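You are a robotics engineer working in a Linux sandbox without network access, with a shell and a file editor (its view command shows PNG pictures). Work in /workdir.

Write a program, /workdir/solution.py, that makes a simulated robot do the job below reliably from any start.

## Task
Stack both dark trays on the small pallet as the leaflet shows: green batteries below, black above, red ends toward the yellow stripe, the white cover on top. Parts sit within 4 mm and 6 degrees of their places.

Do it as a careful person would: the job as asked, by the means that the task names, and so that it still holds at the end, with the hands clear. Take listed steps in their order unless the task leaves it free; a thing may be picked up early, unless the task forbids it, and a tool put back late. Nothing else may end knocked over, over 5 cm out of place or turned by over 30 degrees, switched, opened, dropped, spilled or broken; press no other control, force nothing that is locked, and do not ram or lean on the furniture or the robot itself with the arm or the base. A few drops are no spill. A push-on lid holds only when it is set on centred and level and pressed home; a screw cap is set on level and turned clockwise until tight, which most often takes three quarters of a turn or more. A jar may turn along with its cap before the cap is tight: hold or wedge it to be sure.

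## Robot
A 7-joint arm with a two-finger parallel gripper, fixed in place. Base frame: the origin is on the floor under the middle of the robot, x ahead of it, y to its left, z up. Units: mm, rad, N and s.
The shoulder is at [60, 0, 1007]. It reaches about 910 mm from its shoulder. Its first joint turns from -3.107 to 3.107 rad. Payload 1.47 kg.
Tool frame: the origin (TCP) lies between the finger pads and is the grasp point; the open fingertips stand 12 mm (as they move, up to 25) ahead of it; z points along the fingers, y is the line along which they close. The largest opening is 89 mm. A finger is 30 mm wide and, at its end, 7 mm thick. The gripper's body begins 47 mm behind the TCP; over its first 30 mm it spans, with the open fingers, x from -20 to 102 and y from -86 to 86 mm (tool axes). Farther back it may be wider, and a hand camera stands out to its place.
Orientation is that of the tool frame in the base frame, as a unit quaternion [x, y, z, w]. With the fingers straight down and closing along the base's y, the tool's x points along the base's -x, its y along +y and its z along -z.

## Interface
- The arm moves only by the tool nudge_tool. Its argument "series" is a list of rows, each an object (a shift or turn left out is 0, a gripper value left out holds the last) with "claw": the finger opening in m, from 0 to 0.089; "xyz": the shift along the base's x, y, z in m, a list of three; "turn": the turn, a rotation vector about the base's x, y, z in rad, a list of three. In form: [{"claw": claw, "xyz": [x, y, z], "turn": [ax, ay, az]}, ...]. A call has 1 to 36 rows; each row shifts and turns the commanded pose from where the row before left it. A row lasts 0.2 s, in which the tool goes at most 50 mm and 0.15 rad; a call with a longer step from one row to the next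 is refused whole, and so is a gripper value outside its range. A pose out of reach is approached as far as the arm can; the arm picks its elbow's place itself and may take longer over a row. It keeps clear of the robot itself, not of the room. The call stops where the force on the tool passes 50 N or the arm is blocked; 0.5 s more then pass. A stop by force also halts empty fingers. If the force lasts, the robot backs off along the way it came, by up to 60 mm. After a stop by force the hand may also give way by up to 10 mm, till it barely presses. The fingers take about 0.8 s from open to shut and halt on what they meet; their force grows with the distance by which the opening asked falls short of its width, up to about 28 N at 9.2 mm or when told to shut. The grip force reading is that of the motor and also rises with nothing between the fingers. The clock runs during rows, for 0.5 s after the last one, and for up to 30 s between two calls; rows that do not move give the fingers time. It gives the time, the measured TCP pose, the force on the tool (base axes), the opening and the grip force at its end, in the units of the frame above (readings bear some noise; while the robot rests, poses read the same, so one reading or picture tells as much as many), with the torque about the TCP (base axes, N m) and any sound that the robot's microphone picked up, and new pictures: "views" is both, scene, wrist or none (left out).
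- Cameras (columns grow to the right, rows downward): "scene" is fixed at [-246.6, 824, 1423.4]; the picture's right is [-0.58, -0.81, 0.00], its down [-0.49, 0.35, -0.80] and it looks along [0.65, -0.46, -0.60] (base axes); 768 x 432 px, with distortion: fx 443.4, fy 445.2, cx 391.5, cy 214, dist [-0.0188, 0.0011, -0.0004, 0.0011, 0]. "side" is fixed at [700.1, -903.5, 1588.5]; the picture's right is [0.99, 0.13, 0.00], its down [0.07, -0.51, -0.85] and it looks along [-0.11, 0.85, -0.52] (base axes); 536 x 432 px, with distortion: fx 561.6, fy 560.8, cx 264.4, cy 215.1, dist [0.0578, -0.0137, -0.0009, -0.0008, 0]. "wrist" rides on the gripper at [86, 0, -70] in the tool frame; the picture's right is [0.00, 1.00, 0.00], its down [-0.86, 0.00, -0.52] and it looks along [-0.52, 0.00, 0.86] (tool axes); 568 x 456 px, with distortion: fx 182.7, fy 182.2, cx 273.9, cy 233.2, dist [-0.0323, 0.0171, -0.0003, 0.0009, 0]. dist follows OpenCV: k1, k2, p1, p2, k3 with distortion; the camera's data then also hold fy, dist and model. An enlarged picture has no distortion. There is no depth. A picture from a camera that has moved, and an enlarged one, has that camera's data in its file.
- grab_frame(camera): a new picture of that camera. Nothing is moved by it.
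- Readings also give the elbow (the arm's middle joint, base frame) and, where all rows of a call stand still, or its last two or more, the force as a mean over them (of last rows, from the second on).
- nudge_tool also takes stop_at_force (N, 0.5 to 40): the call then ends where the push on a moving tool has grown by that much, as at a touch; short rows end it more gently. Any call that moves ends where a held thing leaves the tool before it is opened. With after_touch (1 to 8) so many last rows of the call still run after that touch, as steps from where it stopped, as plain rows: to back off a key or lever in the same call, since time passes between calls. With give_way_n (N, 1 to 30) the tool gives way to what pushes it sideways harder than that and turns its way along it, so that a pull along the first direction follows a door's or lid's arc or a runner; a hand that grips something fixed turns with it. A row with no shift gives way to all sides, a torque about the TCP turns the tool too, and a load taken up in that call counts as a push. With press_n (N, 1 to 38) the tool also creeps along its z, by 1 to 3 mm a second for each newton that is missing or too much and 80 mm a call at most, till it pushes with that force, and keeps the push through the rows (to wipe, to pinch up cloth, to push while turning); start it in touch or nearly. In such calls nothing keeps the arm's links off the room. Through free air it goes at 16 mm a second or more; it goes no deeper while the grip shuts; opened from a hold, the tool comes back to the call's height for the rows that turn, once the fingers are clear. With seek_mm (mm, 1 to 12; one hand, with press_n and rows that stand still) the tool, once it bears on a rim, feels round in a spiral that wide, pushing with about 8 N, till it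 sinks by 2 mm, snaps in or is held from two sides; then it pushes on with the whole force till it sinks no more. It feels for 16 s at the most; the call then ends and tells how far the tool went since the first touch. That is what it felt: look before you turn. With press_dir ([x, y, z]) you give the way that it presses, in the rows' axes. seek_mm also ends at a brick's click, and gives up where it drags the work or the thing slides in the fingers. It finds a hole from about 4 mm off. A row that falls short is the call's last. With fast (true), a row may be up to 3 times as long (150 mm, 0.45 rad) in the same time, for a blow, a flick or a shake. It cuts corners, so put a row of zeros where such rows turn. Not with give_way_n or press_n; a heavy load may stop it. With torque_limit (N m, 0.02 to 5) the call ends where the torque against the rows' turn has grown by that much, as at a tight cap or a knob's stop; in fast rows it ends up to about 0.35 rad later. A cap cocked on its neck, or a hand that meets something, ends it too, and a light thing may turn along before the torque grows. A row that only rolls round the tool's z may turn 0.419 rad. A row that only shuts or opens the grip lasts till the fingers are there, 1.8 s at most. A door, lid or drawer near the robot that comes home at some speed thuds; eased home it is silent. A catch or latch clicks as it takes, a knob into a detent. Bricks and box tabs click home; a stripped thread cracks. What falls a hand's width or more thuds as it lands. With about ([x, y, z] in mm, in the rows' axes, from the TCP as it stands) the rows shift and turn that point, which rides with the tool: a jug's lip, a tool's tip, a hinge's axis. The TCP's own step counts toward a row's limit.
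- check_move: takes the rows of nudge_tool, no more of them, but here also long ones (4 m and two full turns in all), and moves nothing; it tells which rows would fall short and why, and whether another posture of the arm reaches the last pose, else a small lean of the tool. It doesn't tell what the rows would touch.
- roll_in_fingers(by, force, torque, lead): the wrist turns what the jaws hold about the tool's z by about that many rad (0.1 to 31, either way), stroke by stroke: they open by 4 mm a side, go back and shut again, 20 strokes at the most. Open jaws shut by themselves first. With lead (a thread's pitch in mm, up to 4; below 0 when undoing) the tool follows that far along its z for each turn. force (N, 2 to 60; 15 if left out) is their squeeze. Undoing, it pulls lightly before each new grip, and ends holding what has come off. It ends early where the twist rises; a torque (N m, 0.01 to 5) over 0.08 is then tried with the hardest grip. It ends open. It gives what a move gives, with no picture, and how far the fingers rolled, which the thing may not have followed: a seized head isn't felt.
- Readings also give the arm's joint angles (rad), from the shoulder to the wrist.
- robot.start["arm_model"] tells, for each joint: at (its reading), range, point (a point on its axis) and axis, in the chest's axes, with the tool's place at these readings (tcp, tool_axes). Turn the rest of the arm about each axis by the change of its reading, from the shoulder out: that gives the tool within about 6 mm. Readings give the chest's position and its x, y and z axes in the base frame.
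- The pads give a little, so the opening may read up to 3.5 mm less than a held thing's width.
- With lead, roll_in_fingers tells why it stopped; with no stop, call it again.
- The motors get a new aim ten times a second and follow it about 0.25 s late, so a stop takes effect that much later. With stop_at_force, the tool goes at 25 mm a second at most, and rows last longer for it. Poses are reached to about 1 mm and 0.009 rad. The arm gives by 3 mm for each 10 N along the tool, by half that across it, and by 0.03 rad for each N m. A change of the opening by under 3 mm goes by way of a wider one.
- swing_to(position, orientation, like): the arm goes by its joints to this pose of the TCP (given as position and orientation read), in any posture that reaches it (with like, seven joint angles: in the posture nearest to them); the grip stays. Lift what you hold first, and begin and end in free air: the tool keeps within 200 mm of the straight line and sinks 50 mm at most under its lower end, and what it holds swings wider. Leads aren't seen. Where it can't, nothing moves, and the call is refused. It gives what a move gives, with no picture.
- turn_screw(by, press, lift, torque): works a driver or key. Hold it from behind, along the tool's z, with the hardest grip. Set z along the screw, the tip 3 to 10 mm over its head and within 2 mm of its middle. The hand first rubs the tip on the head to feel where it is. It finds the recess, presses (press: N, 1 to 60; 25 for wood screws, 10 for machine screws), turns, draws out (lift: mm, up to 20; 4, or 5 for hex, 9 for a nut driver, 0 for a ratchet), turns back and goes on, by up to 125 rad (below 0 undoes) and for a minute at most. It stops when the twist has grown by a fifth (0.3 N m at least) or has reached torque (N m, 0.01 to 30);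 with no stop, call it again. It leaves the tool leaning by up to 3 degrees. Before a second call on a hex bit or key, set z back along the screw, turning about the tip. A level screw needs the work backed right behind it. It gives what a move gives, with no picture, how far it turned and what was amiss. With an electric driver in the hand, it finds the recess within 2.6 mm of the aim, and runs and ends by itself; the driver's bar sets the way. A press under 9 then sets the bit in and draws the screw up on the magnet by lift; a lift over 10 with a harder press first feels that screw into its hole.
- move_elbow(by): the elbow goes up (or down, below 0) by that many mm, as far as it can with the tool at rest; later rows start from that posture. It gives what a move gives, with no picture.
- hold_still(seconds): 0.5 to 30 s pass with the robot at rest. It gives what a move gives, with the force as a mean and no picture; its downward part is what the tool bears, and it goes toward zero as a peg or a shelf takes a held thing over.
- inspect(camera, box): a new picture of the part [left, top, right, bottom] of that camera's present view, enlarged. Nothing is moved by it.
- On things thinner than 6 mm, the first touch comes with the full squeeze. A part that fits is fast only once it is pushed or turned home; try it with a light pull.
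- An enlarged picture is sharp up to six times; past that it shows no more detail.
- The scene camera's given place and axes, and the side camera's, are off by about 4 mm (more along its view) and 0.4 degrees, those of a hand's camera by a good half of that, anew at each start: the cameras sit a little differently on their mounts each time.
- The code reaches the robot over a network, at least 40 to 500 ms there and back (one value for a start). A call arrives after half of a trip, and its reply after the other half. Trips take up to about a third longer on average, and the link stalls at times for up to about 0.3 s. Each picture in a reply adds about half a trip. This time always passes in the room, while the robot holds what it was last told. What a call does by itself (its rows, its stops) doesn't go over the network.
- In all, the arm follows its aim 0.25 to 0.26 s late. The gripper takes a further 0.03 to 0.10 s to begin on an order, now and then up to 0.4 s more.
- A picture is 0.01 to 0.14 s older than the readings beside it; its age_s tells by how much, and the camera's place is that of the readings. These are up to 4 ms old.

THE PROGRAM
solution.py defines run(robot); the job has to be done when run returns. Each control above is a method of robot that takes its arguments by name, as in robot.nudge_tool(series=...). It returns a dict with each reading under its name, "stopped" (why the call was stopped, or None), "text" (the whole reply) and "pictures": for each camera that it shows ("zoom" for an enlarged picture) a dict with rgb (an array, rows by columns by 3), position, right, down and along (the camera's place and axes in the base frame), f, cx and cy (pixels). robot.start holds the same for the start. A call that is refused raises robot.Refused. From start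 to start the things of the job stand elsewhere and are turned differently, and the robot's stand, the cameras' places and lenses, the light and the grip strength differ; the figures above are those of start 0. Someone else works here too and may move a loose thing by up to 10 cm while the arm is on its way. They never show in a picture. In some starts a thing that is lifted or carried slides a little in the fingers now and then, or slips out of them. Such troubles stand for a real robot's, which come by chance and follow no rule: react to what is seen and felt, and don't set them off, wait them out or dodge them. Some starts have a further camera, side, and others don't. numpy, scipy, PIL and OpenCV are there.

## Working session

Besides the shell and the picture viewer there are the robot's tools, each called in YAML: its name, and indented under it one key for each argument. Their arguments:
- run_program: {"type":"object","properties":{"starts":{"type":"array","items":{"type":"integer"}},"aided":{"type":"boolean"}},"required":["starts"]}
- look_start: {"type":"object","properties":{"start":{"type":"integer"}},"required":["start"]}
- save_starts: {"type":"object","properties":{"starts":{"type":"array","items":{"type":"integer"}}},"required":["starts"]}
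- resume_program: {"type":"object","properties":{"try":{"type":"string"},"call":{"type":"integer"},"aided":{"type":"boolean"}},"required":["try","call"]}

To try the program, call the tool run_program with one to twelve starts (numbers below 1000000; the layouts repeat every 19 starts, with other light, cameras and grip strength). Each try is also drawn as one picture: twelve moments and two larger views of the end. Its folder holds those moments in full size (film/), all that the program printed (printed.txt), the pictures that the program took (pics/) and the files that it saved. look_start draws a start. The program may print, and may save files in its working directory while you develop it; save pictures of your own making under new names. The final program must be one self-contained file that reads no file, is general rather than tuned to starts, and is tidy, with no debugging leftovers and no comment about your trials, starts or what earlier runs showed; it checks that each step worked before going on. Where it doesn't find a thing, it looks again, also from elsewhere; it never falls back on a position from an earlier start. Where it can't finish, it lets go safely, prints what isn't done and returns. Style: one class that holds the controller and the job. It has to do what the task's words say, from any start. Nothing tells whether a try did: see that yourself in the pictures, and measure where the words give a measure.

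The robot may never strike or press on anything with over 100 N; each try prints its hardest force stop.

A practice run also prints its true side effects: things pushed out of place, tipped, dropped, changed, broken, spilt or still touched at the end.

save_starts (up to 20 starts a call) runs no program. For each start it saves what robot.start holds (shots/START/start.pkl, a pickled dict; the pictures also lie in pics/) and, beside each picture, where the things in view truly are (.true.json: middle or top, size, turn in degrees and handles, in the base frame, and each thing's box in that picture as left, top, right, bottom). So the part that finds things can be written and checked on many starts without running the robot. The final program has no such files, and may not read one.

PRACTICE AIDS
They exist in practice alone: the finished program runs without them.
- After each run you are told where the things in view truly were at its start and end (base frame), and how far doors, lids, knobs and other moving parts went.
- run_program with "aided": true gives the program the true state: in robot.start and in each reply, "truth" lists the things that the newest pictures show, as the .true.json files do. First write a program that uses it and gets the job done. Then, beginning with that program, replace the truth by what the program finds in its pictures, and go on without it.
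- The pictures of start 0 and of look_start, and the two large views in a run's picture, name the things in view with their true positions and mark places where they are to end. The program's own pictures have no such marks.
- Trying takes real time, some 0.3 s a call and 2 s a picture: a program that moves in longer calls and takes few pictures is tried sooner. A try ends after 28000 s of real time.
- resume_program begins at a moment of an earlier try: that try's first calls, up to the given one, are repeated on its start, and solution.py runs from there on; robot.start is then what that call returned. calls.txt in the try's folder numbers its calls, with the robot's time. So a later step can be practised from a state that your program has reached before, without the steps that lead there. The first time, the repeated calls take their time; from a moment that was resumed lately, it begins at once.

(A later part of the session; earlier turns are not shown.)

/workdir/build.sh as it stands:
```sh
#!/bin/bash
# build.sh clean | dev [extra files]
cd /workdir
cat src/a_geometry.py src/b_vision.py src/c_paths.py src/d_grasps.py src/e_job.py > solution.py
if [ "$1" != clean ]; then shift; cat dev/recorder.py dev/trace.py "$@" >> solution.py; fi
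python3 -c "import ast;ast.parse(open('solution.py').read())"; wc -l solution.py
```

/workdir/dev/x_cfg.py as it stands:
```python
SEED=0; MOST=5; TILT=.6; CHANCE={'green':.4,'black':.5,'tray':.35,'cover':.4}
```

run_program:
  starts: [100,101,102,103,104,105,106,107,108,109]

```text
start 100: the program ran to its end; ended at 636 s after 333 calls; force stops 0; side effects: none; picture: runs/014_start100/film.png
truly, at the start (base frame, mm): dark pocket tray middle [300.0, 616.0, 780.0], turned -139.0 degrees; slim green battery middle [87.0, 631.0, 769.0], turned 59.0 degrees; slim green battery middle [170.0, 401.0, 769.0], turned -43.0 degrees; slim green battery middle [101.0, 532.0, 769.0], turned 39.0 degrees; slim green battery middle [-9.0, 572.0, 769.0], turned -20.0 degrees; dark pocket tray middle [699.0, 105.0, 780.0], turned -115.0 degrees; slim black battery middle [404.0, 147.0, 769.0], turned 48.0 degrees; slim black battery middle [461.0, 69.0, 769.0], turned -7.0 degrees; slim black battery middle [573.0, -7.0, 769.0], turned -57.0 degrees; slim black battery middle [621.0, 282.0, 769.0], turned -108.0 degrees; stack cover middle [297.0, 247.0, 759.0], turned 129.0 degrees; small pallet middle [442.0, 371.0, 763.0], turned -45.0 degrees
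truly, at the end (base frame, mm): dark pocket tray middle [443.0, 372.0, 820.0], turned 135.0 degrees; slim green battery middle [460.0, 355.0, 821.0], turned 45.0 degrees; slim green battery middle [389.0, 425.0, 821.0], turned 45.0 degrees; slim green battery middle [425.0, 390.0, 821.0], turned 45.0 degrees; slim green battery middle [495.0, 319.0, 821.0], turned 45.0 degrees; dark pocket tray middle [442.0, 372.0, 893.0], turned -45.0 degrees; slim black battery middle [390.0, 425.0, 894.0], turned 44.0 degrees; slim black battery middle [424.0, 389.0, 894.0], turned 45.0 degrees; slim black battery middle [495.0, 318.0, 894.0], turned 45.0 degrees; slim black battery middle [460.0, 355.0, 894.0], turned 45.0 degrees; stack cover middle [442.0, 371.0, 945.0], turned -45.0 degrees; small pallet middle [442.0, 371.0, 763.0], turned -45.0 degrees
The stack is complete.

start 101: the program ran to its end; ended at 638 s after 334 calls; force stops 0; side effects: none; picture: runs/014_start101/film.png
truly, at the start (base frame, mm): dark pocket tray middle [569.0, 242.0, 780.0], turned 92.0 degrees; slim green battery middle [416.0, 17.0, 769.0], turned 6.0 degrees; slim green battery middle [391.0, 117.0, 769.0], turned 1.0 degrees; slim green battery middle [381.0, 172.0, 769.0], turned -173.0 degrees; slim green battery middle [350.0, 234.0, 769.0], turned -161.0 degrees; dark pocket tray middle [566.0, -420.0, 780.0], turned 91.0 degrees; slim black battery middle [428.0, -345.0, 769.0], turned -168.0 degrees; slim black battery middle [342.0, -598.0, 769.0], turned -32.0 degrees; slim black battery middle [682.0, -374.0, 769.0], turned 60.0 degrees; slim black battery middle [513.0, -634.0, 769.0], turned -60.0 degrees; stack cover middle [401.0, -182.0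, 759.0], turned -87.0 degrees; small pallet middle [575.0, -150.0, 763.0], turned -90.0 degrees
truly, at the end (base frame, mm): dark pocket tray middle [576.0, -149.0, 893.0], turned 90.0 degrees; slim green battery middle [575.0, -75.0, 821.0], turned 0.0 degrees; slim green battery middle [575.0, -125.0, 821.0], turned 0.0 degrees; slim green battery middle [575.0, -175.0, 821.0], turned 0.0 degrees; slim green battery middle [574.0, -225.0, 821.0], turned 0.0 degrees; dark pocket tray middle [575.0, -150.0, 820.0], turned 90.0 degrees; slim black battery middle [575.0, -74.0, 894.0], turned 0.0 degrees; slim black battery middle [575.0, -174.0, 894.0], turned 0.0 degrees; slim black battery middle [575.0, -124.0, 894.0], turned 0.0 degrees; slim black battery middle [577.0, -224.0, 894.0], turned 0.0 degrees; stack cover middle [575.0, -149.0, 945.0], turned -90.0 degrees; small pallet middle [575.0, -150.0, 763.0], turned -90.0 degrees; leaflet middle [819.0, -85.0, 873.0], turned -88.0 degrees
The stack is complete.

start 102: the program ran to its end; ended at 685 s after 325 calls; force stops 0; side effects: none; picture: runs/014_start102/film.png
truly, at the start (base frame, mm): dark pocket tray middle [423.0, 646.0, 780.0], turned 61.0 degrees; slim green battery middle [341.0, 399.0, 769.0], turned -139.0 degrees; slim green battery middle [180.0, 467.0, 769.0], turned 138.0 degrees; slim green battery middle [244.0, 504.0, 769.0], turned -70.0 degrees; slim green battery middle [164.0, 686.0, 769.0], turned -127.0 degrees; dark pocket tray middle [908.0, 149.0, 780.0], turned -26.0 degrees; slim black battery middle [671.0, 188.0, 769.0], turned -143.0 degrees; slim black battery middle [611.0, 19.0, 769.0], turned -34.0 degrees; slim black battery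 middle [725.0, 51.0, 769.0], turned -76.0 degrees; slim black battery middle [769.0, -78.0, 769.0], turned 43.0 degrees; stack cover middle [413.0, 251.0, 759.0], turned -44.0 degrees
truly, at the end (base frame, mm): dark pocket tray middle [583.0, 372.0, 820.0], turned -46.0 degrees; slim green battery middle [601.0, 354.0, 821.0], turned 44.0 degrees; slim green battery middle [531.0, 426.0, 821.0], turned 45.0 degrees; slim green battery middle [566.0, 390.0, 821.0], turned 45.0 degrees; slim green battery middle [636.0, 319.0, 821.0], turned 45.0 degrees; dark pocket tray middle [584.0, 372.0, 893.0], turned -45.0 degrees; slim black battery middle [636.0, 320.0, 894.0], turned 45.0 degrees; slim black battery middle [531.0, 425.0, 894.0], turned 45.0 degrees; slim black battery middle [566.0, 391.0, 894.0], turned 45.0 degrees; slim black battery middle [602.0, 355.0, 894.0], turned 45.0 degrees; stack cover middle [584.0, 372.0, 945.0], turned -45.0 degrees; small pallet middle [583.0, 371.0, 763.0], turned -45.0 degrees
The stack is complete.

start 103: the program ran to its end; ended at 670 s after 356 calls; force stops 0; side effects: none; picture: runs/014_start103/film.png
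truly, at the start (base frame, mm): dark pocket tray middle [365.0, 559.0, 780.0], turned 142.0 degrees; slim green battery middle [241.0, 297.0, 769.0], turned -129.0 degrees; slim green battery middle [291.0, 470.0, 769.0], turned -35.0 degrees; slim green battery middle [199.0, 367.0, 769.0], turned -145.0 degrees; slim green battery middle [167.0, 554.0, 769.0], turned -90.0 degrees; dark pocket tray middle [804.0, 149.0, 780.0], turned 89.0 degrees; slim black battery middle [725.0, -133.0, 769.0], turned -138.0 degrees; slim black battery middle [572.0, 50.0, 769.0], turned 21.0 degrees; slim black battery middle [605.0, -33.0, 769.0], turned -165.0 degrees; slim black battery middle [706.0, -58.0, 769.0], turned 42.0 degrees; stack cover middle [439.0, 196.0, 759.0], turned -45.0 degrees
truly, at the end (base frame, mm): dark pocket tray middle [548.0, 337.0, 820.0], turned 135.0 degrees; slim green battery middle [566.0, 320.0, 821.0], turned 46.0 degrees; slim green battery middle [496.0, 390.0, 821.0], turned 45.0 degrees; slim green battery middle [530.0, 354.0, 821.0], turned 45.0 degrees; slim green battery middle [601.0, 284.0, 821.0], turned 45.0 degrees; dark pocket tray middle [548.0, 337.0, 893.0], turned 135.0 degrees; slim black battery middle [566.0, 320.0, 894.0], turned 45.0 degrees; slim black battery middle [496.0, 391.0, 894.0], turned 45.0 degrees; slim black battery middle [601.0, 284.0, 894.0], turned 45.0 degrees; slim black battery middle [529.0, 355.0, 894.0], turned 45.0 degrees; stack cover middle [548.0, 335.0, 945.0], turned -45.0 degrees; small pallet middle [548.0, 336.0, 763.0], turned -45.0 degrees
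The stack is complete.

start 104: the program ran to its end; ended at 805 s after 360 calls; force stops 0; side effects: none; picture: runs/014_start104/film.png
truly, at the start (base frame, mm): dark pocket tray middle [335.0, 649.0, 780.0], turned -45.0 degrees; slim green battery middle [340.0, 368.0, 769.0], turned 50.0 degrees; slim green battery middle [324.0, 472.0, 769.0], turned 77.0 degrees; slim green battery middle [199.0, 420.0, 769.0], turned 46.0 degrees; slim green battery middle [216.0, 526.0, 769.0], turned 137.0 degrees; dark pocket tray middle [825.0, 140.0, 780.0], turned -6.0 degrees; slim black battery middle [529.0, 72.0, 769.0], turned 53.0 degrees; slim black battery middle [771.0, -90.0, 769.0], turned 47.0 degrees; slim black battery middle [612.0, 25.0, 769.0], turned -10.0 degrees; slim black battery middle [640.0, -64.0, 769.0], turned 49.0 degrees; stack cover middle [409.0, 201.0, 759.0], turned -52.0 degrees; small pallet middle [548.0, 336.0, 763.0], turned -45.0 degrees; leaflet middle [722.0, 550.0, 873.0], turned -45.0 degrees
truly, at the end (base frame, mm): dark pocket tray middle [548.0, 338.0, 820.0], turned -45.0 degrees; slim green battery middle [496.0, 390.0, 821.0], turned 45.0 degrees; slim green battery middle [531.0, 355.0, 821.0], turned 45.0 degrees; slim green battery middle [566.0, 320.0, 821.0], turned 45.0 degrees; slim green battery middle [600.0, 285.0, 821.0], turned 45.0 degrees; dark pocket tray middle [548.0, 338.0, 893.0], turned -45.0 degrees; slim black battery middle [495.0, 391.0, 894.0], turned 45.0 degrees; slim black battery middle [601.0, 285.0, 894.0], turned 45.0 degrees; slim black battery middle [531.0, 355.0, 894.0], turned 45.0 degrees; slim black battery middle [565.0, 320.0, 894.0],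 turned 45.0 degrees; stack cover middle [548.0, 336.0, 945.0], turned -45.0 degrees; small pallet middle [549.0, 336.0, 763.0], turned -45.0 degrees; leaflet middle [722.0, 550.0, 873.0], turned -45.0 degrees
Setback with the lower tray: it is no longer where it was seen
Setback with the upper tray: it slipped out of the fingers
The stack is complete.

start 105: the program ran to its end; ended at 607 s after 319 calls; force stops 0; side effects: none; picture: runs/014_start105/film.png
truly, at the start (base frame, mm): dark pocket tray middle [388.0, 682.0, 780.0], turned 22.0 degrees; slim green battery middle [333.0, 429.0, 769.0], turned -43.0 degrees; slim green battery middle [146.0, 473.0, 769.0], turned 129.0 degrees; slim green battery middle [225.0, 413.0, 769.0], turned 18.0 degrees; slim green battery middle [262.0, 292.0, 769.0], turned 52.0 degrees; dark pocket tray middle [846.0, 140.0, 780.0], turned -129.0 degrees; slim black battery middle [572.0, -21.0, 769.0], turned -16.0 degrees; slim black battery middle [607.0, 106.0, 769.0], turned 30.0 degrees; slim black battery middle [757.0, -30.0, 769.0], turned -45.0 degrees; slim black battery middle [676.0, -91.0, 769.0], turned -113.0 degrees; stack cover middle [416.0, 216.0, 759.0], turned -45.0 degrees
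truly, at the end (base frame, mm): dark pocket tray middle [548.0, 335.0, 820.0], turned -45.0 degrees; slim green battery middle [565.0, 317.0, 821.0], turned 44.0 degrees; slim green battery middle [600.0, 282.0, 821.0], turned 44.0 degrees; slim green battery middle [529.0, 354.0, 821.0], turned 45.0 degrees; slim green battery middle [495.0, 388.0, 821.0], turned 44.0 degrees; dark pocket tray middle [547.0, 335.0, 893.0], turned -45.0 degrees; slim black battery middle [529.0, 353.0, 894.0], turned 45.0 degrees; slim black battery middle [495.0, 388.0, 894.0], turned 45.0 degrees; slim black battery middle [564.0, 317.0, 894.0], turned 45.0 degrees; slim black battery middle [600.0, 282.0, 894.0], turned 45.0 degrees; stack cover middle [547.0, 334.0, 945.0], turned -45.0 degrees; small pallet middle [548.0, 336.0, 763.0], turned -45.0 degrees
The stack is complete.

start 106: the program ran to its end; ended at 670 s after 333 calls; force stops 0; side effects: none; picture: runs/014_start106/film.png
truly, at the start (base frame, mm): dark pocket tray middle [385.0, 613.0, 780.0], turned 63.0 degrees; slim green battery middle [116.0, 635.0, 769.0], turned 19.0 degrees; slim green battery middle [262.0, 390.0, 769.0], turned 4.0 degrees; slim green battery middle [148.0, 495.0, 769.0], turned 143.0 degrees; slim green battery middle [44.0, 486.0, 769.0], turned -80.0 degrees; dark pocket tray middle [813.0, 124.0, 780.0], turned -128.0 degrees; slim black battery middle [532.0, 64.0, 769.0], turned 51.0 degrees; slim black battery middle [658.0, 205.0, 769.0], turned -53.0 degrees; slim black battery middle [633.0, 31.0, 769.0], turned -144.0 degrees; slim black battery middle [666.0, -83.0, 769.0], turned 59.0 degrees; stack cover middle [426.0, 195.0, 759.0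], turned -59.0 degrees
truly, at the end (base frame, mm): dark pocket tray middle [513.0, 371.0, 820.0], turned 135.0 degrees; slim green battery middle [530.0, 354.0, 821.0], turned 45.0 degrees; slim green battery middle [460.0, 424.0, 821.0], turned 45.0 degrees; slim green battery middle [496.0, 390.0, 821.0], turned 45.0 degrees; slim green battery middle [567.0, 318.0, 821.0], turned 45.0 degrees; dark pocket tray middle [513.0, 371.0, 893.0], turned -45.0 degrees; slim black battery middle [495.0, 389.0, 894.0], turned 45.0 degrees; slim black battery middle [460.0, 423.0, 894.0], turned 46.0 degrees; slim black battery middle [566.0, 319.0, 894.0], turned 45.0 degrees; slim black battery middle [530.0, 354.0, 894.0], turned 45.0 degrees; stack cover middle [513.0, 371.0, 945.0], turned -45.0 degrees; small pallet middle [513.0, 371.0, 763.0], turned -45.0 degrees
The stack is complete.

start 107: the program ran to its end; ended at 785 s after 338 calls; force stops 0; side effects: none; picture: runs/014_start107/film.png
truly, at the start (base frame, mm): dark pocket tray middle [294.0, 588.0, 780.0], turned 29.0 degrees; slim green battery middle [205.0, 352.0, 769.0], turned 64.0 degrees; slim green battery middle [71.0, 443.0, 769.0], turned -71.0 degrees; slim green battery middle [181.0, 719.0, 769.0], turned -173.0 degrees; slim green battery middle [42.0, 622.0, 769.0], turned 178.0 degrees; dark pocket tray middle [788.0, 119.0, 780.0], turned -44.0 degrees; slim black battery middle [421.0, 114.0, 769.0], turned 66.0 degrees; slim black battery middle [633.0, 89.0, 769.0], turned -57.0 degrees; slim black battery middle [499.0, 52.0, 769.0], turned -136.0 degrees; slim black battery middle [435.0, -7.0, 769.0], turned -53.0 degrees; stack cover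 middle [304.0, 230.0, 759.0], turned -48.0 degrees
truly, at the end (base frame, mm): dark pocket tray middle [441.0, 371.0, 820.0], turned -45.0 degrees; slim green battery middle [389.0, 424.0, 821.0], turned 45.0 degrees; slim green battery middle [494.0, 318.0, 821.0], turned 45.0 degrees; slim green battery middle [459.0, 353.0, 821.0], turned 45.0 degrees; slim green battery middle [424.0, 389.0, 821.0], turned 45.0 degrees; dark pocket tray middle [442.0, 371.0, 893.0], turned -45.0 degrees; slim black battery middle [389.0, 424.0, 894.0], turned 45.0 degrees; slim black battery middle [425.0, 388.0, 894.0], turned 46.0 degrees; slim black battery middle [459.0, 354.0, 894.0], turned 45.0 degrees; slim black battery middle [495.0, 318.0, 894.0], turned 45.0 degrees; stack cover middle [441.0, 371.0, 945.0], turned 135.0 degrees; small pallet middle [442.0, 371.0, 763.0], turned -45.0 degrees
Setback with the green batteries: it slipped out of the fingers
The stack is complete.

start 108: the program ran to its end; ended at 705 s after 370 calls; force stops 0; side effects: none; picture: runs/014_start108/film.png
truly, at the start (base frame, mm): dark pocket tray middle [419.0, 688.0, 780.0], turned 67.0 degrees; slim green battery middle [345.0, 408.0, 769.0], turned 93.0 degrees; slim green battery middle [238.0, 342.0, 769.0], turned -150.0 degrees; slim green battery middle [204.0, 427.0, 769.0], turned -152.0 degrees; slim green battery middle [101.0, 534.0, 769.0], turned -38.0 degrees; dark pocket tray middle [820.0, 112.0, 780.0], turned -157.0 degrees; slim black battery middle [564.0, 97.0, 769.0], turned 29.0 degrees; slim black battery middle [624.0, -12.0, 769.0], turned -21.0 degrees; slim black battery middle [507.0, 10.0, 769.0], turned -54.0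 degrees; slim black battery middle [720.0, -132.0, 769.0], turned 106.0 degrees; stack cover middle [436.0, 202.0, 759.0], turned -42.0 degrees; small pallet middle [548.0, 336.0, 763.0], turned -45.0 degrees
truly, at the end (base frame, mm): dark pocket tray middle [548.0, 336.0, 820.0], turned -45.0 degrees; slim green battery middle [494.0, 389.0, 821.0], turned 45.0 degrees; slim green battery middle [601.0, 283.0, 821.0], turned 45.0 degrees; slim green battery middle [530.0, 354.0, 821.0], turned 45.0 degrees; slim green battery middle [566.0, 319.0, 821.0], turned 44.0 degrees; dark pocket tray middle [549.0, 336.0, 893.0], turned 135.0 degrees; slim black battery middle [496.0, 389.0, 894.0], turned 45.0 degrees; slim black battery middle [566.0, 319.0, 894.0], turned 45.0 degrees; slim black battery middle [531.0, 355.0, 894.0], turned 45.0 degrees; slim black battery middle [601.0, 284.0, 894.0], turned 46.0 degrees; stack cover middle [548.0, 336.0, 945.0], turned -45.0 degrees; small pallet middle [548.0, 336.0, 763.0], turned -45.0 degrees; leaflet middle [714.0, 508.0, 873.0], turned -41.0 degrees
Setback with the lower tray: it is no longer where it was seen
The stack is complete.

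start 109: the program ran to its end; ended at 718 s after 355 calls; force stops 0; side effects: none; picture: runs/014_start109/film.png
truly, at the start (base frame, mm): dark pocket tray middle [364.0, 610.0, 780.0], turned 53.0 degrees; slim green battery middle [483.0, 522.0, 769.0], turned 60.0 degrees; slim green battery middle [258.0, 438.0, 769.0], turned -121.0 degrees; slim green battery middle [150.0, 625.0, 769.0], turned -149.0 degrees; slim green battery middle [124.0, 506.0, 769.0], turned 167.0 degrees; dark pocket tray middle [829.0, 114.0, 780.0], turned -109.0 degrees; slim black battery middle [610.0, 134.0, 769.0], turned 54.0 degrees; slim black battery middle [558.0, 63.0, 769.0], turned -56.0 degrees; slim black battery middle [705.0, -29.0, 769.0], turned -95.0 degrees; slim black battery middle [625.0, -98.0, 769.0], turned 142.0 degrees; stack cover middle [365.0, 246.0, 759.0], turned -49.0 degrees
truly, at the end (base frame, mm): dark pocket tray middle [548.0, 336.0, 820.0], turned -45.0 degrees; slim green battery middle [496.0, 389.0, 821.0], turned 45.0 degrees; slim green battery middle [601.0, 282.0, 821.0], turned 45.0 degrees; slim green battery middle [566.0, 318.0, 821.0], turned 44.0 degrees; slim green battery middle [531.0, 355.0, 821.0], turned 45.0 degrees; dark pocket tray middle [548.0, 336.0, 893.0], turned -45.0 degrees; slim black battery middle [495.0, 390.0, 894.0], turned 46.0 degrees; slim black battery middle [530.0, 354.0, 894.0], turned 45.0 degrees; slim black battery middle [566.0, 318.0, 894.0], turned 45.0 degrees; slim black battery middle [601.0, 284.0, 894.0], turned 46.0 degrees; stack cover middle [548.0, 335.0, 945.0], turned -45.0 degrees; small pallet middle [548.0, 336.0, 763.0], turned -45.0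 degrees
Setback with the upper tray: something is in the way
The stack is complete.
```

```bash
cd /workdir; ls runs/014_start104 | head -20; for s in 104 107 108 109; do echo == $s; grep -n -B6 -A8 '!!' runs/014_start$s/trace.txt | cut -c1-230 | grep -v 'settled' | head -50; done
```

```text
cal.pkl
calls.txt
film
film.png
fits.pkl
locs.pkl
log.pkl
pics
printed.txt
solution.py
trace.txt
== 104
2-[13 28s] pallet [547.2 335.2 739.3] yaw -45.1 up [  0.  -0. 100.] mount [-0.2  3.   2.5] [ 3.2 -4.1  1.2] bench [172.4 161.8 140.3] 739.2676894327872
3-[15 35s] leaflet ['[652.7 483.5 739.3] yaw -45.3 up [32.3 31.9 89.1]']
4-[23 52s] survey black [529.2  70.7 739.4] 52 q1.82 | cover [409.1 199.9 738.9] 128 q1.77 | black [639.3 -65.9 739.4] 49 q1.75 | tray [825.4 138.7 737.4] 174 q1.69 | black [611.9  22.5 739.1] -10 q1.67 | green [200.4 420.7 739.3]
5-[23 52s] plan tray [335.8 649.5 737. ] cost 2.0 w 83.6 open 89.0 tip [ 0.   0.  15.2] z [   0.    0. -100.] twists -22 10 (0.6s)
6-[25 66s] plan tray [334.9 649.5 738.3] cost 2.0 w 83.6 open 89.0 tip [ 0.   0.  15.2] z [   0.    0. -100.] twists -21 10 (0.4s)
7-[29 75s] measure#2 tray sup 0.23 [338.7 654.9 738.3] yaw 135.7 up [ -0.  -0. 100.] d [ 3.8  5.4 -0. ] r [-0.   0.   0.1] 
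8:[29 75s] !! pick it is no longer where it was seen | w 88.6 F [0.0, 0.5, 0.3] | 
9-[31 79s] forget tray [338.7 654.9 738.3]
10-[31 79s] straighten [1.148, 1.033, 0.061, 0.75, -0.059, 1.36, 0.394]
11-[37 90s] leaflet ['[652.7 483.5 739.3] yaw -45.3 up [32.3 31.9 89.1]']
12-[37 90s] search [338.7 654.9 778.3]
13-[47 114s] measure#3 tray sup 0.69 [392.3 611.5 739. ] yaw -46.2 up [  0.   -0.9 100. ] d [ 3.4  0.5 -7. ] r [ 2.2 -3.8 -0.7] 
14-[47 114s] measure#4 tray sup 0.69 [392.3 611.5 739. ] yaw -46.2 up [  0.  -1. 100.] d [ 0. -0.  0.] r [ 0. -0.  0.] 
15-[47 114s] measure#5 tray sup 0.70 [392.3 611.5 739. ] yaw -46.2 up [  0.  -1. 100.] d [-0.  0. -0.] r [0. 0. 0.] 
16-[47 114s] measure#6 tray sup 0.68 [391.9 611.8 739.8] yaw 133.7 up [  0.5  -1.1 100. ] d [  4.2   2.4 -15.7] r [ 3.4 -6.3 -0.2] 
--
131-[178 406s] SEATED green d [-0.6 -1.   0.5] r [-0.   0.1 -0.4]
132-[178 406s] plan tray [825.4 138.7 737.4] cost 6.9 w 4 open 15 tip [ 0.  63.  29.6] z [-25.9   0.  -96.6] twists -12 -79 (0.4s)
133-[180 411s] plan tray [824.5 139.9 738.2] cost 6.9 w 4 open 15 tip [ 0.  63.  29.6] z [-25.9   0.  -96.6] twists -12 -79 (0.5s)
134-[184 417s] measure#68 tray sup 0.81 [823.9 139.2 739. ] yaw 174.0 up [ -0.  -0. 100.] d [-0.6 -0.8  0.8] r [ 0.  -0.   0.2] 
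136-[187 424s] shut 4.0 20.8 F [0.2, 0.9, 0.4]
137:[189 428s] !! follow it slipped out of the fingers | w 0.3 F [0.1, 1.0, 0.1] | clock: 428.3 ; position: [809.5, 113.3, 867.7] ; orientation: [0.987, -0.088, 0.131, 0.009] ; wrist_force: [0.1, 1.0, 0.1] ; torque: [-0.1, -0.02, 
138-[191 432s] forget tray [827.  174.5 814.9]
139-[191 432s] straighten [0.466, 1.084, -0.773, 0.764, 0.635, 1.208, 0.143]
140-[197 444s] leaflet ['[654.4 481.8 739.3] yaw -44.7 up [31.9 32.3 89.1]']
141-[197 444s] search [826.9 174.3 854.9]
142-[207 466s] measure#69 tray sup 0.68 [819.6 117.9 739. ] yaw 173.3 up [ -0.   -0.4 100. ] d [ 2.3 -1.1 -5.2] r [-3.7  0.3 -1.2] 
143-[207 466s] measure#70 tray sup 0.68 [819.6 117.8 739. ] yaw 173.3 up [ -0.   -0.3 100. ] d [ 0. -0.  0.] r [-0. -0. -0.] 
144-[207 466s] measure#71 tray sup 0.68 [819.6 117.8 739.1] yaw 173.3 up [  0.   -0.3 100. ] d [-0. -0.  0.] r [-0.  0. -0.] 
145-[207 466s] measure#72 tray sup 0.34 [816.6 122.4 749.1] yaw -8.0 up [ 7.9 -4.3 99.6] d [ 2.3 -1.2 -5.7] r [-0.5 -2.9  0.5] 
== 107
58-[99 228s] SEATED green d [0.6 0.3 0. ] r [-0.1 -0.3  0.1]
59-[99 228s] plan green [182.1 718.2 739.8] cost 3.8 w 25.0 open 39.0 tip [ 0.  0. 26.] z [   0.    0. -100.] twists 106 3 (2.4s)
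60-[101 238s] plan green [181.3 717.5 740.3] cost 3.7 w 25.0 open 39.0 tip [ 0.  0. 26.] z [   0.    0. -100.] twists 106 3 (0.8s)
61-[105 244s] measure#26 green sup 0.94 [181.8 718.1 740.2] yaw -173.5 up [  0.   0. 100.] d [ 0.5  0.6 -0.1] r [-0.   0.   0.1] 
63-[109 253s] shut 24.7 27.7 F [-0.9, -0.4, 1.4]
64:[111 261s] !! follow it slipped out of the fingers | w 0.1 F [1.0, 0.3, 1.2] | clock: 260.9 ; position: [450.4, 540.7, 932.1] ; orientation: [0.696, 0.718, 0.012, 0.009] ; wrist_force: [1.0, 0.3, 1.2] ; torque: [0.01, 0.02, -0.
65-[113 264s] forget green [451.9 540.9 881.2]
66-[113 264s] straighten [0.894, 0.744, 0.122, 0.949, -0.105, 1.438, -0.607]
67-[119 275s] leaflet ['[573.6 532.5 740.2] yaw -48.0 up [33.7 30.4 89.1]']
68-[119 275s] search [451.1 540.8 910. ]
69-[129 299s] measure#27 green sup 0.73 [389.8 423.8 792.2] yaw 44.8 up [ -0.3   0.4 100. ] d [ 0.4  0.6 -0.2] r [0. 0. 0.] 
70-[129 299s] measure#28 green sup 0.73 [389.4 424.3 792.2] yaw 44.8 up [  0.4  -0.5 100. ] d [ 0.   1.1 -0.1] r [0.6 0.4 0.1] 
71-[129 299s] measure#29 green sup 0.74 [389.4 424.3 792.2] yaw 44.9 up [  0.5  -0.7 100. ] d [ 6.3 -5.2 -0.8] r [-5.8 -5.9  0.1] 
72-[129 299s] measure#30 green sup 0.72 [390.  423.5 792. ] yaw 44.8 up [ -0.8   0.8 100. ] d [-5.7  6.7 -1.1] r [6.1 6.1 0.1] 
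== 108
2-[13 25s] pallet [547.9 336.5 740.5] yaw -45.1 up [  0.  -0. 100.] mount [0.5 0.6 0.7] [ 1.9 -0.1 -0.4] bench [158.8 160.9 144.6] 740.4678413883086
3-[15 32s] leaflet ['[650.1 438.  740.5] yaw -41.3 up [30.  34.1 89.1]']
4-[23 47s] survey cover [435.6 202.8 740.2] 138 q1.97 | black [564.4  98.  740.6] 29 q1.87 | black [507.6   9.7 740.7] -54 q1.81 | black [624.2 -11.6 740.2] -20 q1.79 | black [ 719.7 -132.2  740.4] 107 q1.73 | green [205.9 427.7 7
5-[23 47s] plan tray [821.  113.8 738.3] cost 6.9 w 4 open 15 tip [ 0.  63.  29.6] z [ 25.9   0.  -96.6] twists 11 -81 (1.6s)
6-[25 62s] plan tray [820.6 113.4 739.4] cost 6.9 w 4 open 15 tip [ 0.  63.  29.6] z [ 25.9   0.  -96.6] twists 10 -81 (0.2s)
7-[29 68s] measure#2 tray sup 0.32 [822.2 119.5 739.7] yaw 24.1 up [ -0.  -0. 100.] d [1.6 6.1 0.4] r [-0.  -0.   0.8] 
8:[29 68s] !! pick it is no longer where it was seen | w 14.4 F [0.1, -0.3, 0.5] | 
9-[31 71s] forget tray [822.2 119.5 739.7]
10-[31 71s] straighten [0.267, 0.906, -0.098, 0.997, 0.152, 0.986, -0.253]
11-[37 82s] leaflet ['[653.4 438.  740.5] yaw -41.3 up [30.  34.1 89.1]']
12-[37 82s] search [822.2 119.5 779.7]
13-[47 101s] measure#3 tray sup 0.75 [888.1 149.3 740.2] yaw 24.0 up [  0.1  -0.2 100. ] d [-1.  -2.8 -4.3] r [2.1 1.9 1.6] 
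14-[47 101s] measure#4 tray sup 0.75 [888.1 149.3 740.2] yaw 24.0 up [  0.1  -0.2 100. ] d [-0. -0. -0.] r [-0.  0.  0.] 
15-[47 101s] measure#5 tray sup 0.75 [888.1 149.3 740.2] yaw 24.0 up [  0.1  -0.2 100. ] d [-0.  0. -0.] r [ 0.  0. -0.] 
16-[47 101s] measure#6 tray sup 0.75 [888.1 149.3 740.2] yaw -156.0 up [  0.1  -0.2 100. ] d [-0.2 -4.3 -7.6] r [-4.7 -0.2  0.5] 
== 109
95-[164 330s] SEATED green d [ 0.5 -0.5  0.7] r [ 0.1  0.  -0.3]
96-[164 330s] plan tray [830.4 113.2 738.4] cost 3.1 w 83.6 open 89.0 tip [ 0.  0. 20.] z [  0.  -34.2 -94. ] twists -27 10 (0.4s)
97-[166 337s] plan tray [829.6 114.  738.5] cost 3.1 w 83.6 open 89.0 tip [ 0.  0. 20.] z [  0.  -34.2 -94. ] twists -27 10 (0.5s)
98-[169 344s] follow 11 touch d [ 0.3  1.3 15.2] r [-0.1 -0.1 -0.1] F [-1.3, 0.0, 1.5] stopped in row 10:
99-[170 346s] follow 9 touch d [ 1.   2.4 14.4] r [ 0.4 -0.4  0.2] F [0.4, -0.3, 2.2] stopped in row 6: 
100-[170 346s] creep touch d [ 1.   2.4 14.4] r [ 0.4 -0.4  0.2]
101:[170 346s] !! approach something is in the way | w 89.2 F [0.4, -0.3, 2.2] | clock: 345.9 ; position: [825.9, 118.0, 836.5] ; orientation: [0.971, -0.16, 0.174, 0.024] ; wrist_force: [0.4, -0.3, 2.2] ; torque: [0.1, 0.01, 0.0]
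102-[172 349s] forget tray [829.6 114.  738.5]
103-[172 349s] straighten [0.26, 1.025, -0.145, 0.827, -0.063, 0.995, 0.555]
104-[178 360s] leaflet ['[683.3 525.6 739.6] yaw -40.4 up [29.5 34.6 89.1]']
105-[178 360s] search [829.6 114.  778.5]
106-[188 379s] measure#42 tray sup 0.77 [864.5  54.7 739.5] yaw -107.3 up [ -0.   -0.5 100. ] d [ 0.6  1.5 -1.4] r [1.9 0.4 0.9] 
107-[188 379s] measure#43 tray sup 0.77 [864.5  54.7 739.5] yaw -107.3 up [ -0.1  -0.5 100. ] d [ 0. -0.  0.] r [-0. -0. -0.] 
108-[188 379s] measure#44 tray sup 0.77 [864.5  54.7 739.5] yaw -107.3 up [ -0.   -0.5 100. ] d [-0.  0.  0.] r [0. 0. 0.] 
109-[188 379s] measure#45 tray sup 0.77 [864.5  54.8 739.4] yaw 72.7 up [ -0.   -0.5 100. ] d [ 3.8  1.  -3.3] r [-0.9 -2.1 -1.3] 
```

```bash
cd /workdir; echo "SEED=1; MOST=4; TILT=0; CHANCE={'green':.35,'black':.5,'tray':.3,'cover':.4}" > dev/x_cfg.py; ./build.sh dev dev/x_cfg.py dev/x_drop.py; cp -r src src_c5
```

```text
1616 solution.py
```

run_program:
  starts: [20,21,22,23,25,27,28,30,34,36]
  aided: true

```text
start 20: the program ran to its end; ended at 1127 s after 501 calls; force stops 0; side effects: none; picture: runs/015_start20/film.png
truly, at the start (base frame, mm): dark pocket tray middle [313.0, 514.0, 780.0], turned -39.0 degrees; slim green battery middle [323.0, 289.0, 769.0], turned 41.0 degrees; slim green battery middle [254.0, 359.0, 769.0], turned -129.0 degrees; slim green battery middle [209.0, 276.0, 769.0], turned -51.0 degrees; slim green battery middle [111.0, 426.0, 769.0], turned 34.0 degrees; dark pocket tray middle [843.0, 147.0, 780.0], turned 39.0 degrees; slim black battery middle [512.0, 2.0, 769.0], turned 57.0 degrees; slim black battery middle [667.0, 21.0, 769.0], turned 156.0 degrees; slim black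 battery middle [579.0, -60.0, 769.0], turned 69.0 degrees; slim black battery middle [699.0, -151.0, 769.0], turned -101.0 degrees; stack cover middle [393.0, 130.0, 759.0], turned -32.0 degrees; small pallet middle [548.0, 265.0, 763.0], turned -45.0 degrees; leaflet middle [675.0, 523.0, 873.0], turned -40.0 degrees
truly, at the end (base frame, mm): dark pocket tray middle [548.0, 265.0, 820.0], turned -45.0 degrees; slim green battery middle [495.0, 318.0, 821.0], turned 45.0 degrees; slim green battery middle [600.0, 211.0, 821.0], turned 45.0 degrees; slim green battery middle [531.0, 282.0, 821.0], turned 45.0 degrees; slim green battery middle [566.0, 246.0, 821.0], turned 45.0 degrees; dark pocket tray middle [548.0, 264.0, 893.0], turned 135.0 degrees; slim black battery middle [496.0, 318.0, 894.0], turned 45.0 degrees; slim black battery middle [601.0, 211.0, 894.0], turned 45.0 degrees; slim black battery middle [531.0, 282.0, 894.0], turned 45.0 degrees; slim black battery middle [566.0, 247.0, 894.0], turned 45.0 degrees; stack cover middle [548.0, 264.0, 945.0], turned -45.0 degrees; small pallet middle [549.0, 266.0, 763.0], turned -45.0 degrees; leaflet middle [675.0, 523.0, 873.0], turned -40.0 degrees
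Setback with the black batteries: it slipped out of the fingers
The stack is complete.

start 21: the program ran to its end; ended at 419 s after 180 calls; force stops 0; side effects: none; picture: runs/015_start21/film.png
truly, at the start (base frame, mm): dark pocket tray middle [325.0, 752.0, 780.0], turned -28.0 degrees; slim green battery middle [310.0, 415.0, 769.0], turned 87.0 degrees; slim green battery middle [400.0, 535.0, 769.0], turned -120.0 degrees; slim green battery middle [195.0, 515.0, 769.0], turned 124.0 degrees; slim green battery middle [256.0, 631.0, 769.0], turned -29.0 degrees; dark pocket tray middle [816.0, 248.0, 780.0], turned -50.0 degrees; slim black battery middle [582.0, 178.0, 769.0], turned 42.0 degrees; slim black battery middle [631.0, 162.0, 769.0], turned 42.0 degrees; slim black battery middle [760.0, 108.0, 769.0], turned 160.0 degrees; slim black battery middle [753.0, -31.0, 769.0], turned -110.0 degrees; stack cover middle [464.0, 302.0, 759.0], turned -40.0 degrees; small pallet middle [583.0, 442.0, 763.0], turned -45.0 degrees
truly, at the end (base frame, mm): dark pocket tray middle [325.0, 752.0, 780.0], turned -28.0 degrees; slim green battery middle [530.0, 495.0, 821.0], turned 44.0 degrees; slim green battery middle [400.0, 535.0, 769.0], turned -120.0 degrees; slim green battery middle [566.0, 461.0, 821.0], turned 45.0 degrees; slim green battery middle [629.0, 398.0, 818.0], turned 45.0 degrees; dark pocket tray middle [583.0, 442.0, 820.0], turned -45.0 degrees; slim black battery middle [582.0, 178.0, 769.0], turned 42.0 degrees; slim black battery middle [631.0, 162.0, 769.0], turned 42.0 degrees; slim black battery middle [760.0, 108.0, 769.0], turned 160.0 degrees; slim black battery middle [753.0, -31.0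, 769.0], turned -110.0 degrees; stack cover middle [464.0, 302.0, 759.0], turned -40.0 degrees
Stopped: the green batteries could not be found or put in place.
Not done: the green batteries, the upper tray, the black batteries, the cover.

start 22: the program ran to its end; ended at 2776 s after 1188 calls; force stops 0; side effects: none; picture: runs/015_start22/film.png
truly, at the start (base frame, mm): dark pocket tray middle [315.0, 735.0, 780.0], turned -166.0 degrees; slim green battery middle [198.0, 478.0, 769.0], turned -134.0 degrees; slim green battery middle [64.0, 640.0, 769.0], turned -83.0 degrees; slim green battery middle [104.0, 550.0, 769.0], turned 32.0 degrees; slim green battery middle [146.0, 505.0, 769.0], turned 40.0 degrees; dark pocket tray middle [795.0, 223.0, 780.0], turned 32.0 degrees; slim black battery middle [564.0, 278.0, 769.0], turned 142.0 degrees; slim black battery middle [532.0, 187.0, 769.0], turned -127.0 degrees; slim black battery middle [686.0, 46.0, 769.0], turned 125.0 degrees; slim black battery middle [560.0, 53.0, 769.0], turned -28.0 degrees; stack cover middle [331.0, 348.0, 759.0], turned -47.0 degrees; small pallet middle [477.0, 477.0, 763.0], turned -45.0 degrees
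truly, at the end (base frame, mm): dark pocket tray middle [477.0, 477.0, 820.0], turned 135.0 degrees; slim green battery middle [495.0, 459.0, 821.0], turned 45.0 degrees; slim green battery middle [529.0, 424.0, 821.0], turned 45.0 degrees; slim green battery middle [459.0, 495.0, 821.0], turned 45.0 degrees; slim green battery middle [424.0, 530.0, 821.0], turned 45.0 degrees; dark pocket tray middle [477.0, 476.0, 893.0], turned 135.0 degrees; slim black battery middle [424.0, 530.0, 894.0], turned 45.0 degrees; slim black battery middle [530.0, 424.0, 894.0], turned 45.0 degrees; slim black battery middle [494.0, 458.0, 894.0], turned 45.0 degrees; slim black battery middle [459.0, 495.0, 894.0], turned 45.0 degrees; stack cover middle [477.0, 477.0, 945.0], turned -45.0 degrees; small pallet middle [477.0, 477.0, 763.0], turned -45.0 degrees; leaflet middle [768.0, 624.0, 873.0], turned -43.0 degrees
Setback with the green batteries: it slipped out of the fingers
Setback with the green batteries: it slipped out of the fingers
Setback with the green batteries: it slipped out of the fingers
Setback with the green batteries: it slipped out of the fingers
Setback with the green batteries: it slipped out of the fingers
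Setback with the green batteries: the arm fell short
Setback with the green batteries: it slipped out of the fingers
Setback with the green batteries: it slipped out of the fingers
Setback with the black batteries: it slipped out of the fingers
Setback with the black batteries: it slipped out of the fingers
The stack is complete.

start 23: the program ran to its end; ended at 1522 s after 618 calls; force stops 0; side effects: none; picture: runs/015_start23/film.png
truly, at the start (base frame, mm): dark pocket tray middle [292.0, 617.0, 780.0], turned -150.0 degrees; slim green battery middle [413.0, 557.0, 769.0], turned -142.0 degrees; slim green battery middle [369.0, 351.0, 769.0], turned -156.0 degrees; slim green battery middle [279.0, 421.0, 769.0], turned 54.0 degrees; slim green battery middle [321.0, 287.0, 769.0], turned 138.0 degrees; dark pocket tray middle [861.0, 170.0, 780.0], turned -2.0 degrees; slim black battery middle [585.0, 42.0, 769.0], turned 30.0 degrees; slim black battery middle [675.0, 54.0, 769.0], turned 42.0 degrees; slim black battery middle [781.0, 11.0, 769.0], turned 130.0 degrees; slim black battery middle [789.0, -137.0, 769.0], turned -105.0 degrees; stack cover middle [482.0, 187.0, 759.0], turned -50.0 degrees
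truly, at the end (base frame, mm): dark pocket tray middle [619.0, 336.0, 820.0], turned 135.0 degrees; slim green battery middle [637.0, 318.0, 821.0], turned 45.0 degrees; slim green battery middle [672.0, 282.0, 821.0], turned 46.0 degrees; slim green battery middle [566.0, 389.0, 821.0], turned 45.0 degrees; slim green battery middle [602.0, 352.0, 821.0], turned 45.0 degrees; dark pocket tray middle [619.0, 336.0, 893.0], turned -45.0 degrees; slim black battery middle [601.0, 354.0, 894.0], turned 45.0 degrees; slim black battery middle [566.0, 389.0, 894.0], turned 45.0 degrees; slim black battery middle [636.0, 318.0, 894.0], turned 45.0 degrees; slim black battery middle [672.0, 283.0, 894.0], turned 44.0 degrees; stack cover middle [619.0, 335.0, 945.0], turned -45.0 degrees; small pallet middle [619.0, 336.0, 763.0], turned -45.0 degrees
The stack is complete.

start 25: the program ran to its end; ended at 1447 s after 614 calls; force stops 0; side effects: none; picture: runs/015_start25/film.png
truly, at the start (base frame, mm): dark pocket tray middle [569.0, 242.0, 780.0], turned 92.0 degrees; slim green battery middle [416.0, 17.0, 769.0], turned 6.0 degrees; slim green battery middle [391.0, 117.0, 769.0], turned 1.0 degrees; slim green battery middle [381.0, 172.0, 769.0], turned -173.0 degrees; slim green battery middle [350.0, 235.0, 769.0], turned -161.0 degrees; dark pocket tray middle [566.0, -420.0, 780.0], turned 91.0 degrees; slim black battery middle [428.0, -345.0, 769.0], turned -168.0 degrees; slim black battery middle [342.0, -598.0, 769.0], turned -32.0 degrees; slim black battery middle [682.0, -374.0, 769.0], turned 60.0 degrees; slim black battery middle [514.0, -634.0, 769.0], turned -60.0 degrees; stack cover middle [401.0, -182.0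, 759.0], turned -87.0 degrees; small pallet middle [575.0, -150.0, 763.0], turned -90.0 degrees; leaflet middle [819.0, -85.0, 873.0], turned -88.0 degrees
truly, at the end (base frame, mm): dark pocket tray middle [574.0, -150.0, 893.0], turned 90.0 degrees; slim green battery middle [574.0, -75.0, 821.0], turned 0.0 degrees; slim green battery middle [575.0, -124.0, 821.0], turned 0.0 degrees; slim green battery middle [575.0, -174.0, 821.0], turned 0.0 degrees; slim green battery middle [575.0, -225.0, 821.0], turned 0.0 degrees; dark pocket tray middle [575.0, -150.0, 820.0], turned 90.0 degrees; slim black battery middle [573.0, -75.0, 894.0], turned 0.0 degrees; slim black battery middle [575.0, -175.0, 894.0], turned 0.0 degrees; slim black battery middle [574.0, -124.0, 894.0], turned 0.0 degrees; slim black battery middle [574.0, -225.0, 894.0], turned 0.0 degrees; stack cover middle [575.0, -150.0, 945.0], turned -90.0 degrees; small pallet middle [575.0, -150.0, 763.0], turned -90.0 degrees; leaflet middle [819.0, -85.0, 873.0], turned -88.0 degrees
Setback with the green batteries: it is no longer where it was seen
Setback with the green batteries: it slipped out of the fingers
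The stack is complete.

start 27: the program ran to its end; ended at 1632 s after 630 calls; force stops 0; side effects: none; picture: runs/015_start27/film.png
truly, at the start (base frame, mm): dark pocket tray middle [365.0, 559.0, 780.0], turned 142.0 degrees; slim green battery middle [241.0, 297.0, 769.0], turned -129.0 degrees; slim green battery middle [291.0, 470.0, 769.0], turned -35.0 degrees; slim green battery middle [199.0, 367.0, 769.0], turned -145.0 degrees; slim green battery middle [167.0, 554.0, 769.0], turned -90.0 degrees; dark pocket tray middle [804.0, 149.0, 780.0], turned 89.0 degrees; slim black battery middle [725.0, -133.0, 769.0], turned -138.0 degrees; slim black battery middle [572.0, 50.0, 769.0], turned 21.0 degrees; slim black battery middle [605.0, -33.0, 769.0], turned -165.0 degrees; slim black battery middle [706.0, -58.0, 769.0], turned 42.0 degrees; stack cover middle [439.0, 196.0, 759.0], turned -45.0 degrees
truly, at the end (base frame, mm): dark pocket tray middle [549.0, 336.0, 820.0], turned 135.0 degrees; slim green battery middle [566.0, 318.0, 821.0], turned 45.0 degrees; slim green battery middle [497.0, 390.0, 821.0], turned 45.0 degrees; slim green battery middle [531.0, 354.0, 821.0], turned 45.0 degrees; slim green battery middle [601.0, 281.0, 821.0], turned 45.0 degrees; dark pocket tray middle [548.0, 336.0, 893.0], turned 135.0 degrees; slim black battery middle [565.0, 318.0, 894.0], turned 45.0 degrees; slim black battery middle [495.0, 388.0, 894.0], turned 45.0 degrees; slim black battery middle [600.0, 283.0, 894.0], turned 45.0 degrees; slim black battery middle [530.0, 354.0, 894.0], turned 45.0 degrees; stack cover middle [548.0, 334.0, 945.0], turned -45.0 degrees; small pallet middle [549.0, 336.0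, 763.0], turned -45.0 degrees
Setback with the green batteries: it slipped out of the fingers
Setback with the black batteries: it slipped out of the fingers
The stack is complete.

start 28: the program ran to its end; ended at 1468 s after 603 calls; force stops 0; side effects: none; picture: runs/015_start28/film.png
truly, at the start (base frame, mm): dark pocket tray middle [335.0, 649.0, 780.0], turned -45.0 degrees; slim green battery middle [341.0, 368.0, 769.0], turned 50.0 degrees; slim green battery middle [324.0, 472.0, 769.0], turned 77.0 degrees; slim green battery middle [199.0, 420.0, 769.0], turned 46.0 degrees; slim green battery middle [216.0, 526.0, 769.0], turned 137.0 degrees; dark pocket tray middle [825.0, 140.0, 780.0], turned -6.0 degrees; slim black battery middle [529.0, 72.0, 769.0], turned 53.0 degrees; slim black battery middle [771.0, -90.0, 769.0], turned 47.0 degrees; slim black battery middle [612.0, 25.0, 769.0], turned -10.0 degrees; slim black battery middle [640.0, -64.0, 769.0], turned 49.0 degrees; stack cover middle [409.0, 201.0, 759.0], turned -52.0 degrees; small pallet middle [548.0, 336.0, 763.0], turned -45.0 degrees
truly, at the end (base frame, mm): dark pocket tray middle [549.0, 336.0, 820.0], turned -45.0 degrees; slim green battery middle [495.0, 389.0, 821.0], turned 46.0 degrees; slim green battery middle [601.0, 283.0, 821.0], turned 46.0 degrees; slim green battery middle [531.0, 354.0, 821.0], turned 45.0 degrees; slim green battery middle [567.0, 319.0, 821.0], turned 45.0 degrees; dark pocket tray middle [549.0, 335.0, 893.0], turned -45.0 degrees; slim black battery middle [496.0, 389.0, 894.0], turned 45.0 degrees; slim black battery middle [602.0, 283.0, 894.0], turned 45.0 degrees; slim black battery middle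 [531.0, 353.0, 894.0], turned 45.0 degrees; slim black battery middle [566.0, 318.0, 894.0], turned 45.0 degrees; stack cover middle [548.0, 335.0, 945.0], turned -45.0 degrees; small pallet middle [548.0, 336.0, 763.0], turned -45.0 degrees; leaflet middle [722.0, 550.0, 873.0], turned -45.0 degrees
The stack is complete.

start 30: the program ran to its end; ended at 1368 s after 623 calls; force stops 0; side effects: none; picture: runs/015_start30/film.png
truly, at the start (base frame, mm): dark pocket tray middle [385.0, 613.0, 780.0], turned 63.0 degrees; slim green battery middle [116.0, 635.0, 769.0], turned 19.0 degrees; slim green battery middle [262.0, 390.0, 769.0], turned 4.0 degrees; slim green battery middle [148.0, 495.0, 769.0], turned 143.0 degrees; slim green battery middle [44.0, 486.0, 769.0], turned -80.0 degrees; dark pocket tray middle [813.0, 124.0, 780.0], turned -128.0 degrees; slim black battery middle [532.0, 64.0, 769.0], turned 51.0 degrees; slim black battery middle [658.0, 205.0, 769.0], turned -53.0 degrees; slim black battery middle [633.0, 31.0, 769.0], turned -144.0 degrees; slim black battery middle [666.0, -83.0, 769.0], turned 59.0 degrees; stack cover middle [426.0, 195.0, 759.0], turned -59.0 degrees
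truly, at the end (base frame, mm): dark pocket tray middle [512.0, 372.0, 893.0], turned -45.0 degrees; slim green battery middle [529.0, 354.0, 821.0], turned 45.0 degrees; slim green battery middle [459.0, 425.0, 821.0], turned 45.0 degrees; slim green battery middle [493.0, 389.0, 821.0], turned 45.0 degrees; slim green battery middle [565.0, 318.0, 821.0], turned 45.0 degrees; dark pocket tray middle [512.0, 372.0, 820.0], turned -45.0 degrees; slim black battery middle [495.0, 390.0, 894.0], turned 45.0 degrees; slim black battery middle [460.0, 425.0, 894.0], turned 45.0 degrees; slim black battery middle [565.0, 319.0, 894.0], turned 45.0 degrees; slim black battery middle [529.0, 354.0, 894.0], turned 45.0 degrees; stack cover middle [512.0, 370.0, 945.0], turned -45.0 degrees; small pallet middle [513.0, 371.0, 763.0], turned -45.0 degrees
Setback with the lower tray: it is no longer where it was seen
Setback with the black batteries: it slipped out of the fingers
The stack is complete.

start 34: the program ran to its end; ended at 1325 s after 616 calls; force stops 0; side effects: none; picture: runs/015_start34/film.png
truly, at the start (base frame, mm): dark pocket tray middle [696.0, 263.0, 780.0], turned -79.0 degrees; slim green battery middle [513.0, 191.0, 769.0], turned 43.0 degrees; slim green battery middle [390.0, 172.0, 769.0], turned -99.0 degrees; slim green battery middle [397.0, 331.0, 769.0], turned -31.0 degrees; slim green battery middle [530.0, 368.0, 769.0], turned -140.0 degrees; dark pocket tray middle [699.0, -378.0, 780.0], turned 79.0 degrees; slim black battery middle [471.0, -349.0, 769.0], turned 0.0 degrees; slim black battery middle [439.0, -220.0, 769.0], turned -37.0 degrees; slim black battery middle [524.0, -503.0, 769.0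], turned 88.0 degrees; slim black battery middle [407.0, -428.0, 769.0], turned -139.0 degrees; stack cover middle [432.0, -13.0, 759.0], turned -98.0 degrees
truly, at the end (base frame, mm): dark pocket tray middle [626.0, -49.0, 893.0], turned -90.0 degrees; slim green battery middle [625.0, -73.0, 821.0], turned 0.0 degrees; slim green battery middle [625.0, 27.0, 821.0], turned 0.0 degrees; slim green battery middle [625.0, -24.0, 821.0], turned 0.0 degrees; slim green battery middle [624.0, -125.0, 821.0], turned 0.0 degrees; dark pocket tray middle [625.0, -49.0, 820.0], turned 90.0 degrees; slim black battery middle [625.0, -23.0, 894.0], turned 0.0 degrees; slim black battery middle [625.0, 26.0, 894.0], turned 0.0 degrees; slim black battery middle [626.0, -124.0, 894.0], turned 0.0 degrees; slim black battery middle [625.0, -74.0, 894.0], turned 0.0 degrees; stack cover middle [625.0, -49.0, 945.0], turned 90.0 degrees; small pallet middle [625.0, -50.0, 763.0], turned -90.0 degrees
Setback with the lower tray: it is no longer where it was seen
The stack is complete.

start 36: the program ran to its end; ended at 1572 s after 722 calls; force stops 0; side effects: none; picture: runs/015_start36/film.png
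truly, at the start (base frame, mm): dark pocket tray middle [709.0, 373.0, 780.0], turned 106.0 degrees; slim green battery middle [376.0, 340.0, 769.0], turned -121.0 degrees; slim green battery middle [333.0, 250.0, 769.0], turned 15.0 degrees; slim green battery middle [299.0, 484.0, 769.0], turned 135.0 degrees; slim green battery middle [434.0, 463.0, 769.0], turned 132.0 degrees; dark pocket tray middle [553.0, -273.0, 780.0], turned -87.0 degrees; slim black battery middle [397.0, -171.0, 769.0], turned 11.0 degrees; slim black battery middle [252.0, -222.0, 769.0], turned 82.0 degrees; slim black battery middle [505.0, -450.0, 769.0], turned 93.0 degrees; slim black battery middle [385.0, -404.0, 769.0], turned 112.0 degrees; stack cover middle [341.0, 40.0, 759.0], turned -85.0 degrees
truly, at the end (base frame, mm): dark pocket tray middle [526.0, 49.0, 893.0], turned 90.0 degrees; slim green battery middle [524.0, 24.0, 821.0], turned 0.0 degrees; slim green battery middle [524.0, 124.0, 821.0], turned 0.0 degrees; slim green battery middle [526.0, -26.0, 821.0], turned 0.0 degrees; slim green battery middle [525.0, 75.0, 821.0], turned 0.0 degrees; dark pocket tray middle [525.0, 50.0, 820.0], turned -90.0 degrees; slim black battery middle [527.0, 124.0, 894.0], turned 0.0 degrees; slim black battery middle [527.0, 74.0, 894.0], turned 0.0 degrees; slim black battery middle [527.0, 24.0, 894.0], turned 0.0 degrees; slim black battery middle [525.0, -25.0, 894.0], turned 0.0 degrees; stack cover middle [525.0, 50.0, 945.0], turned -90.0 degrees; leaflet middle [783.0, -32.0, 873.0], turned -84.0 degrees; small pallet middle [525.0, 50.0, 763.0], turned -90.0 degrees
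Setback with the green batteries: it slipped out of the fingers
The stack is complete.
```

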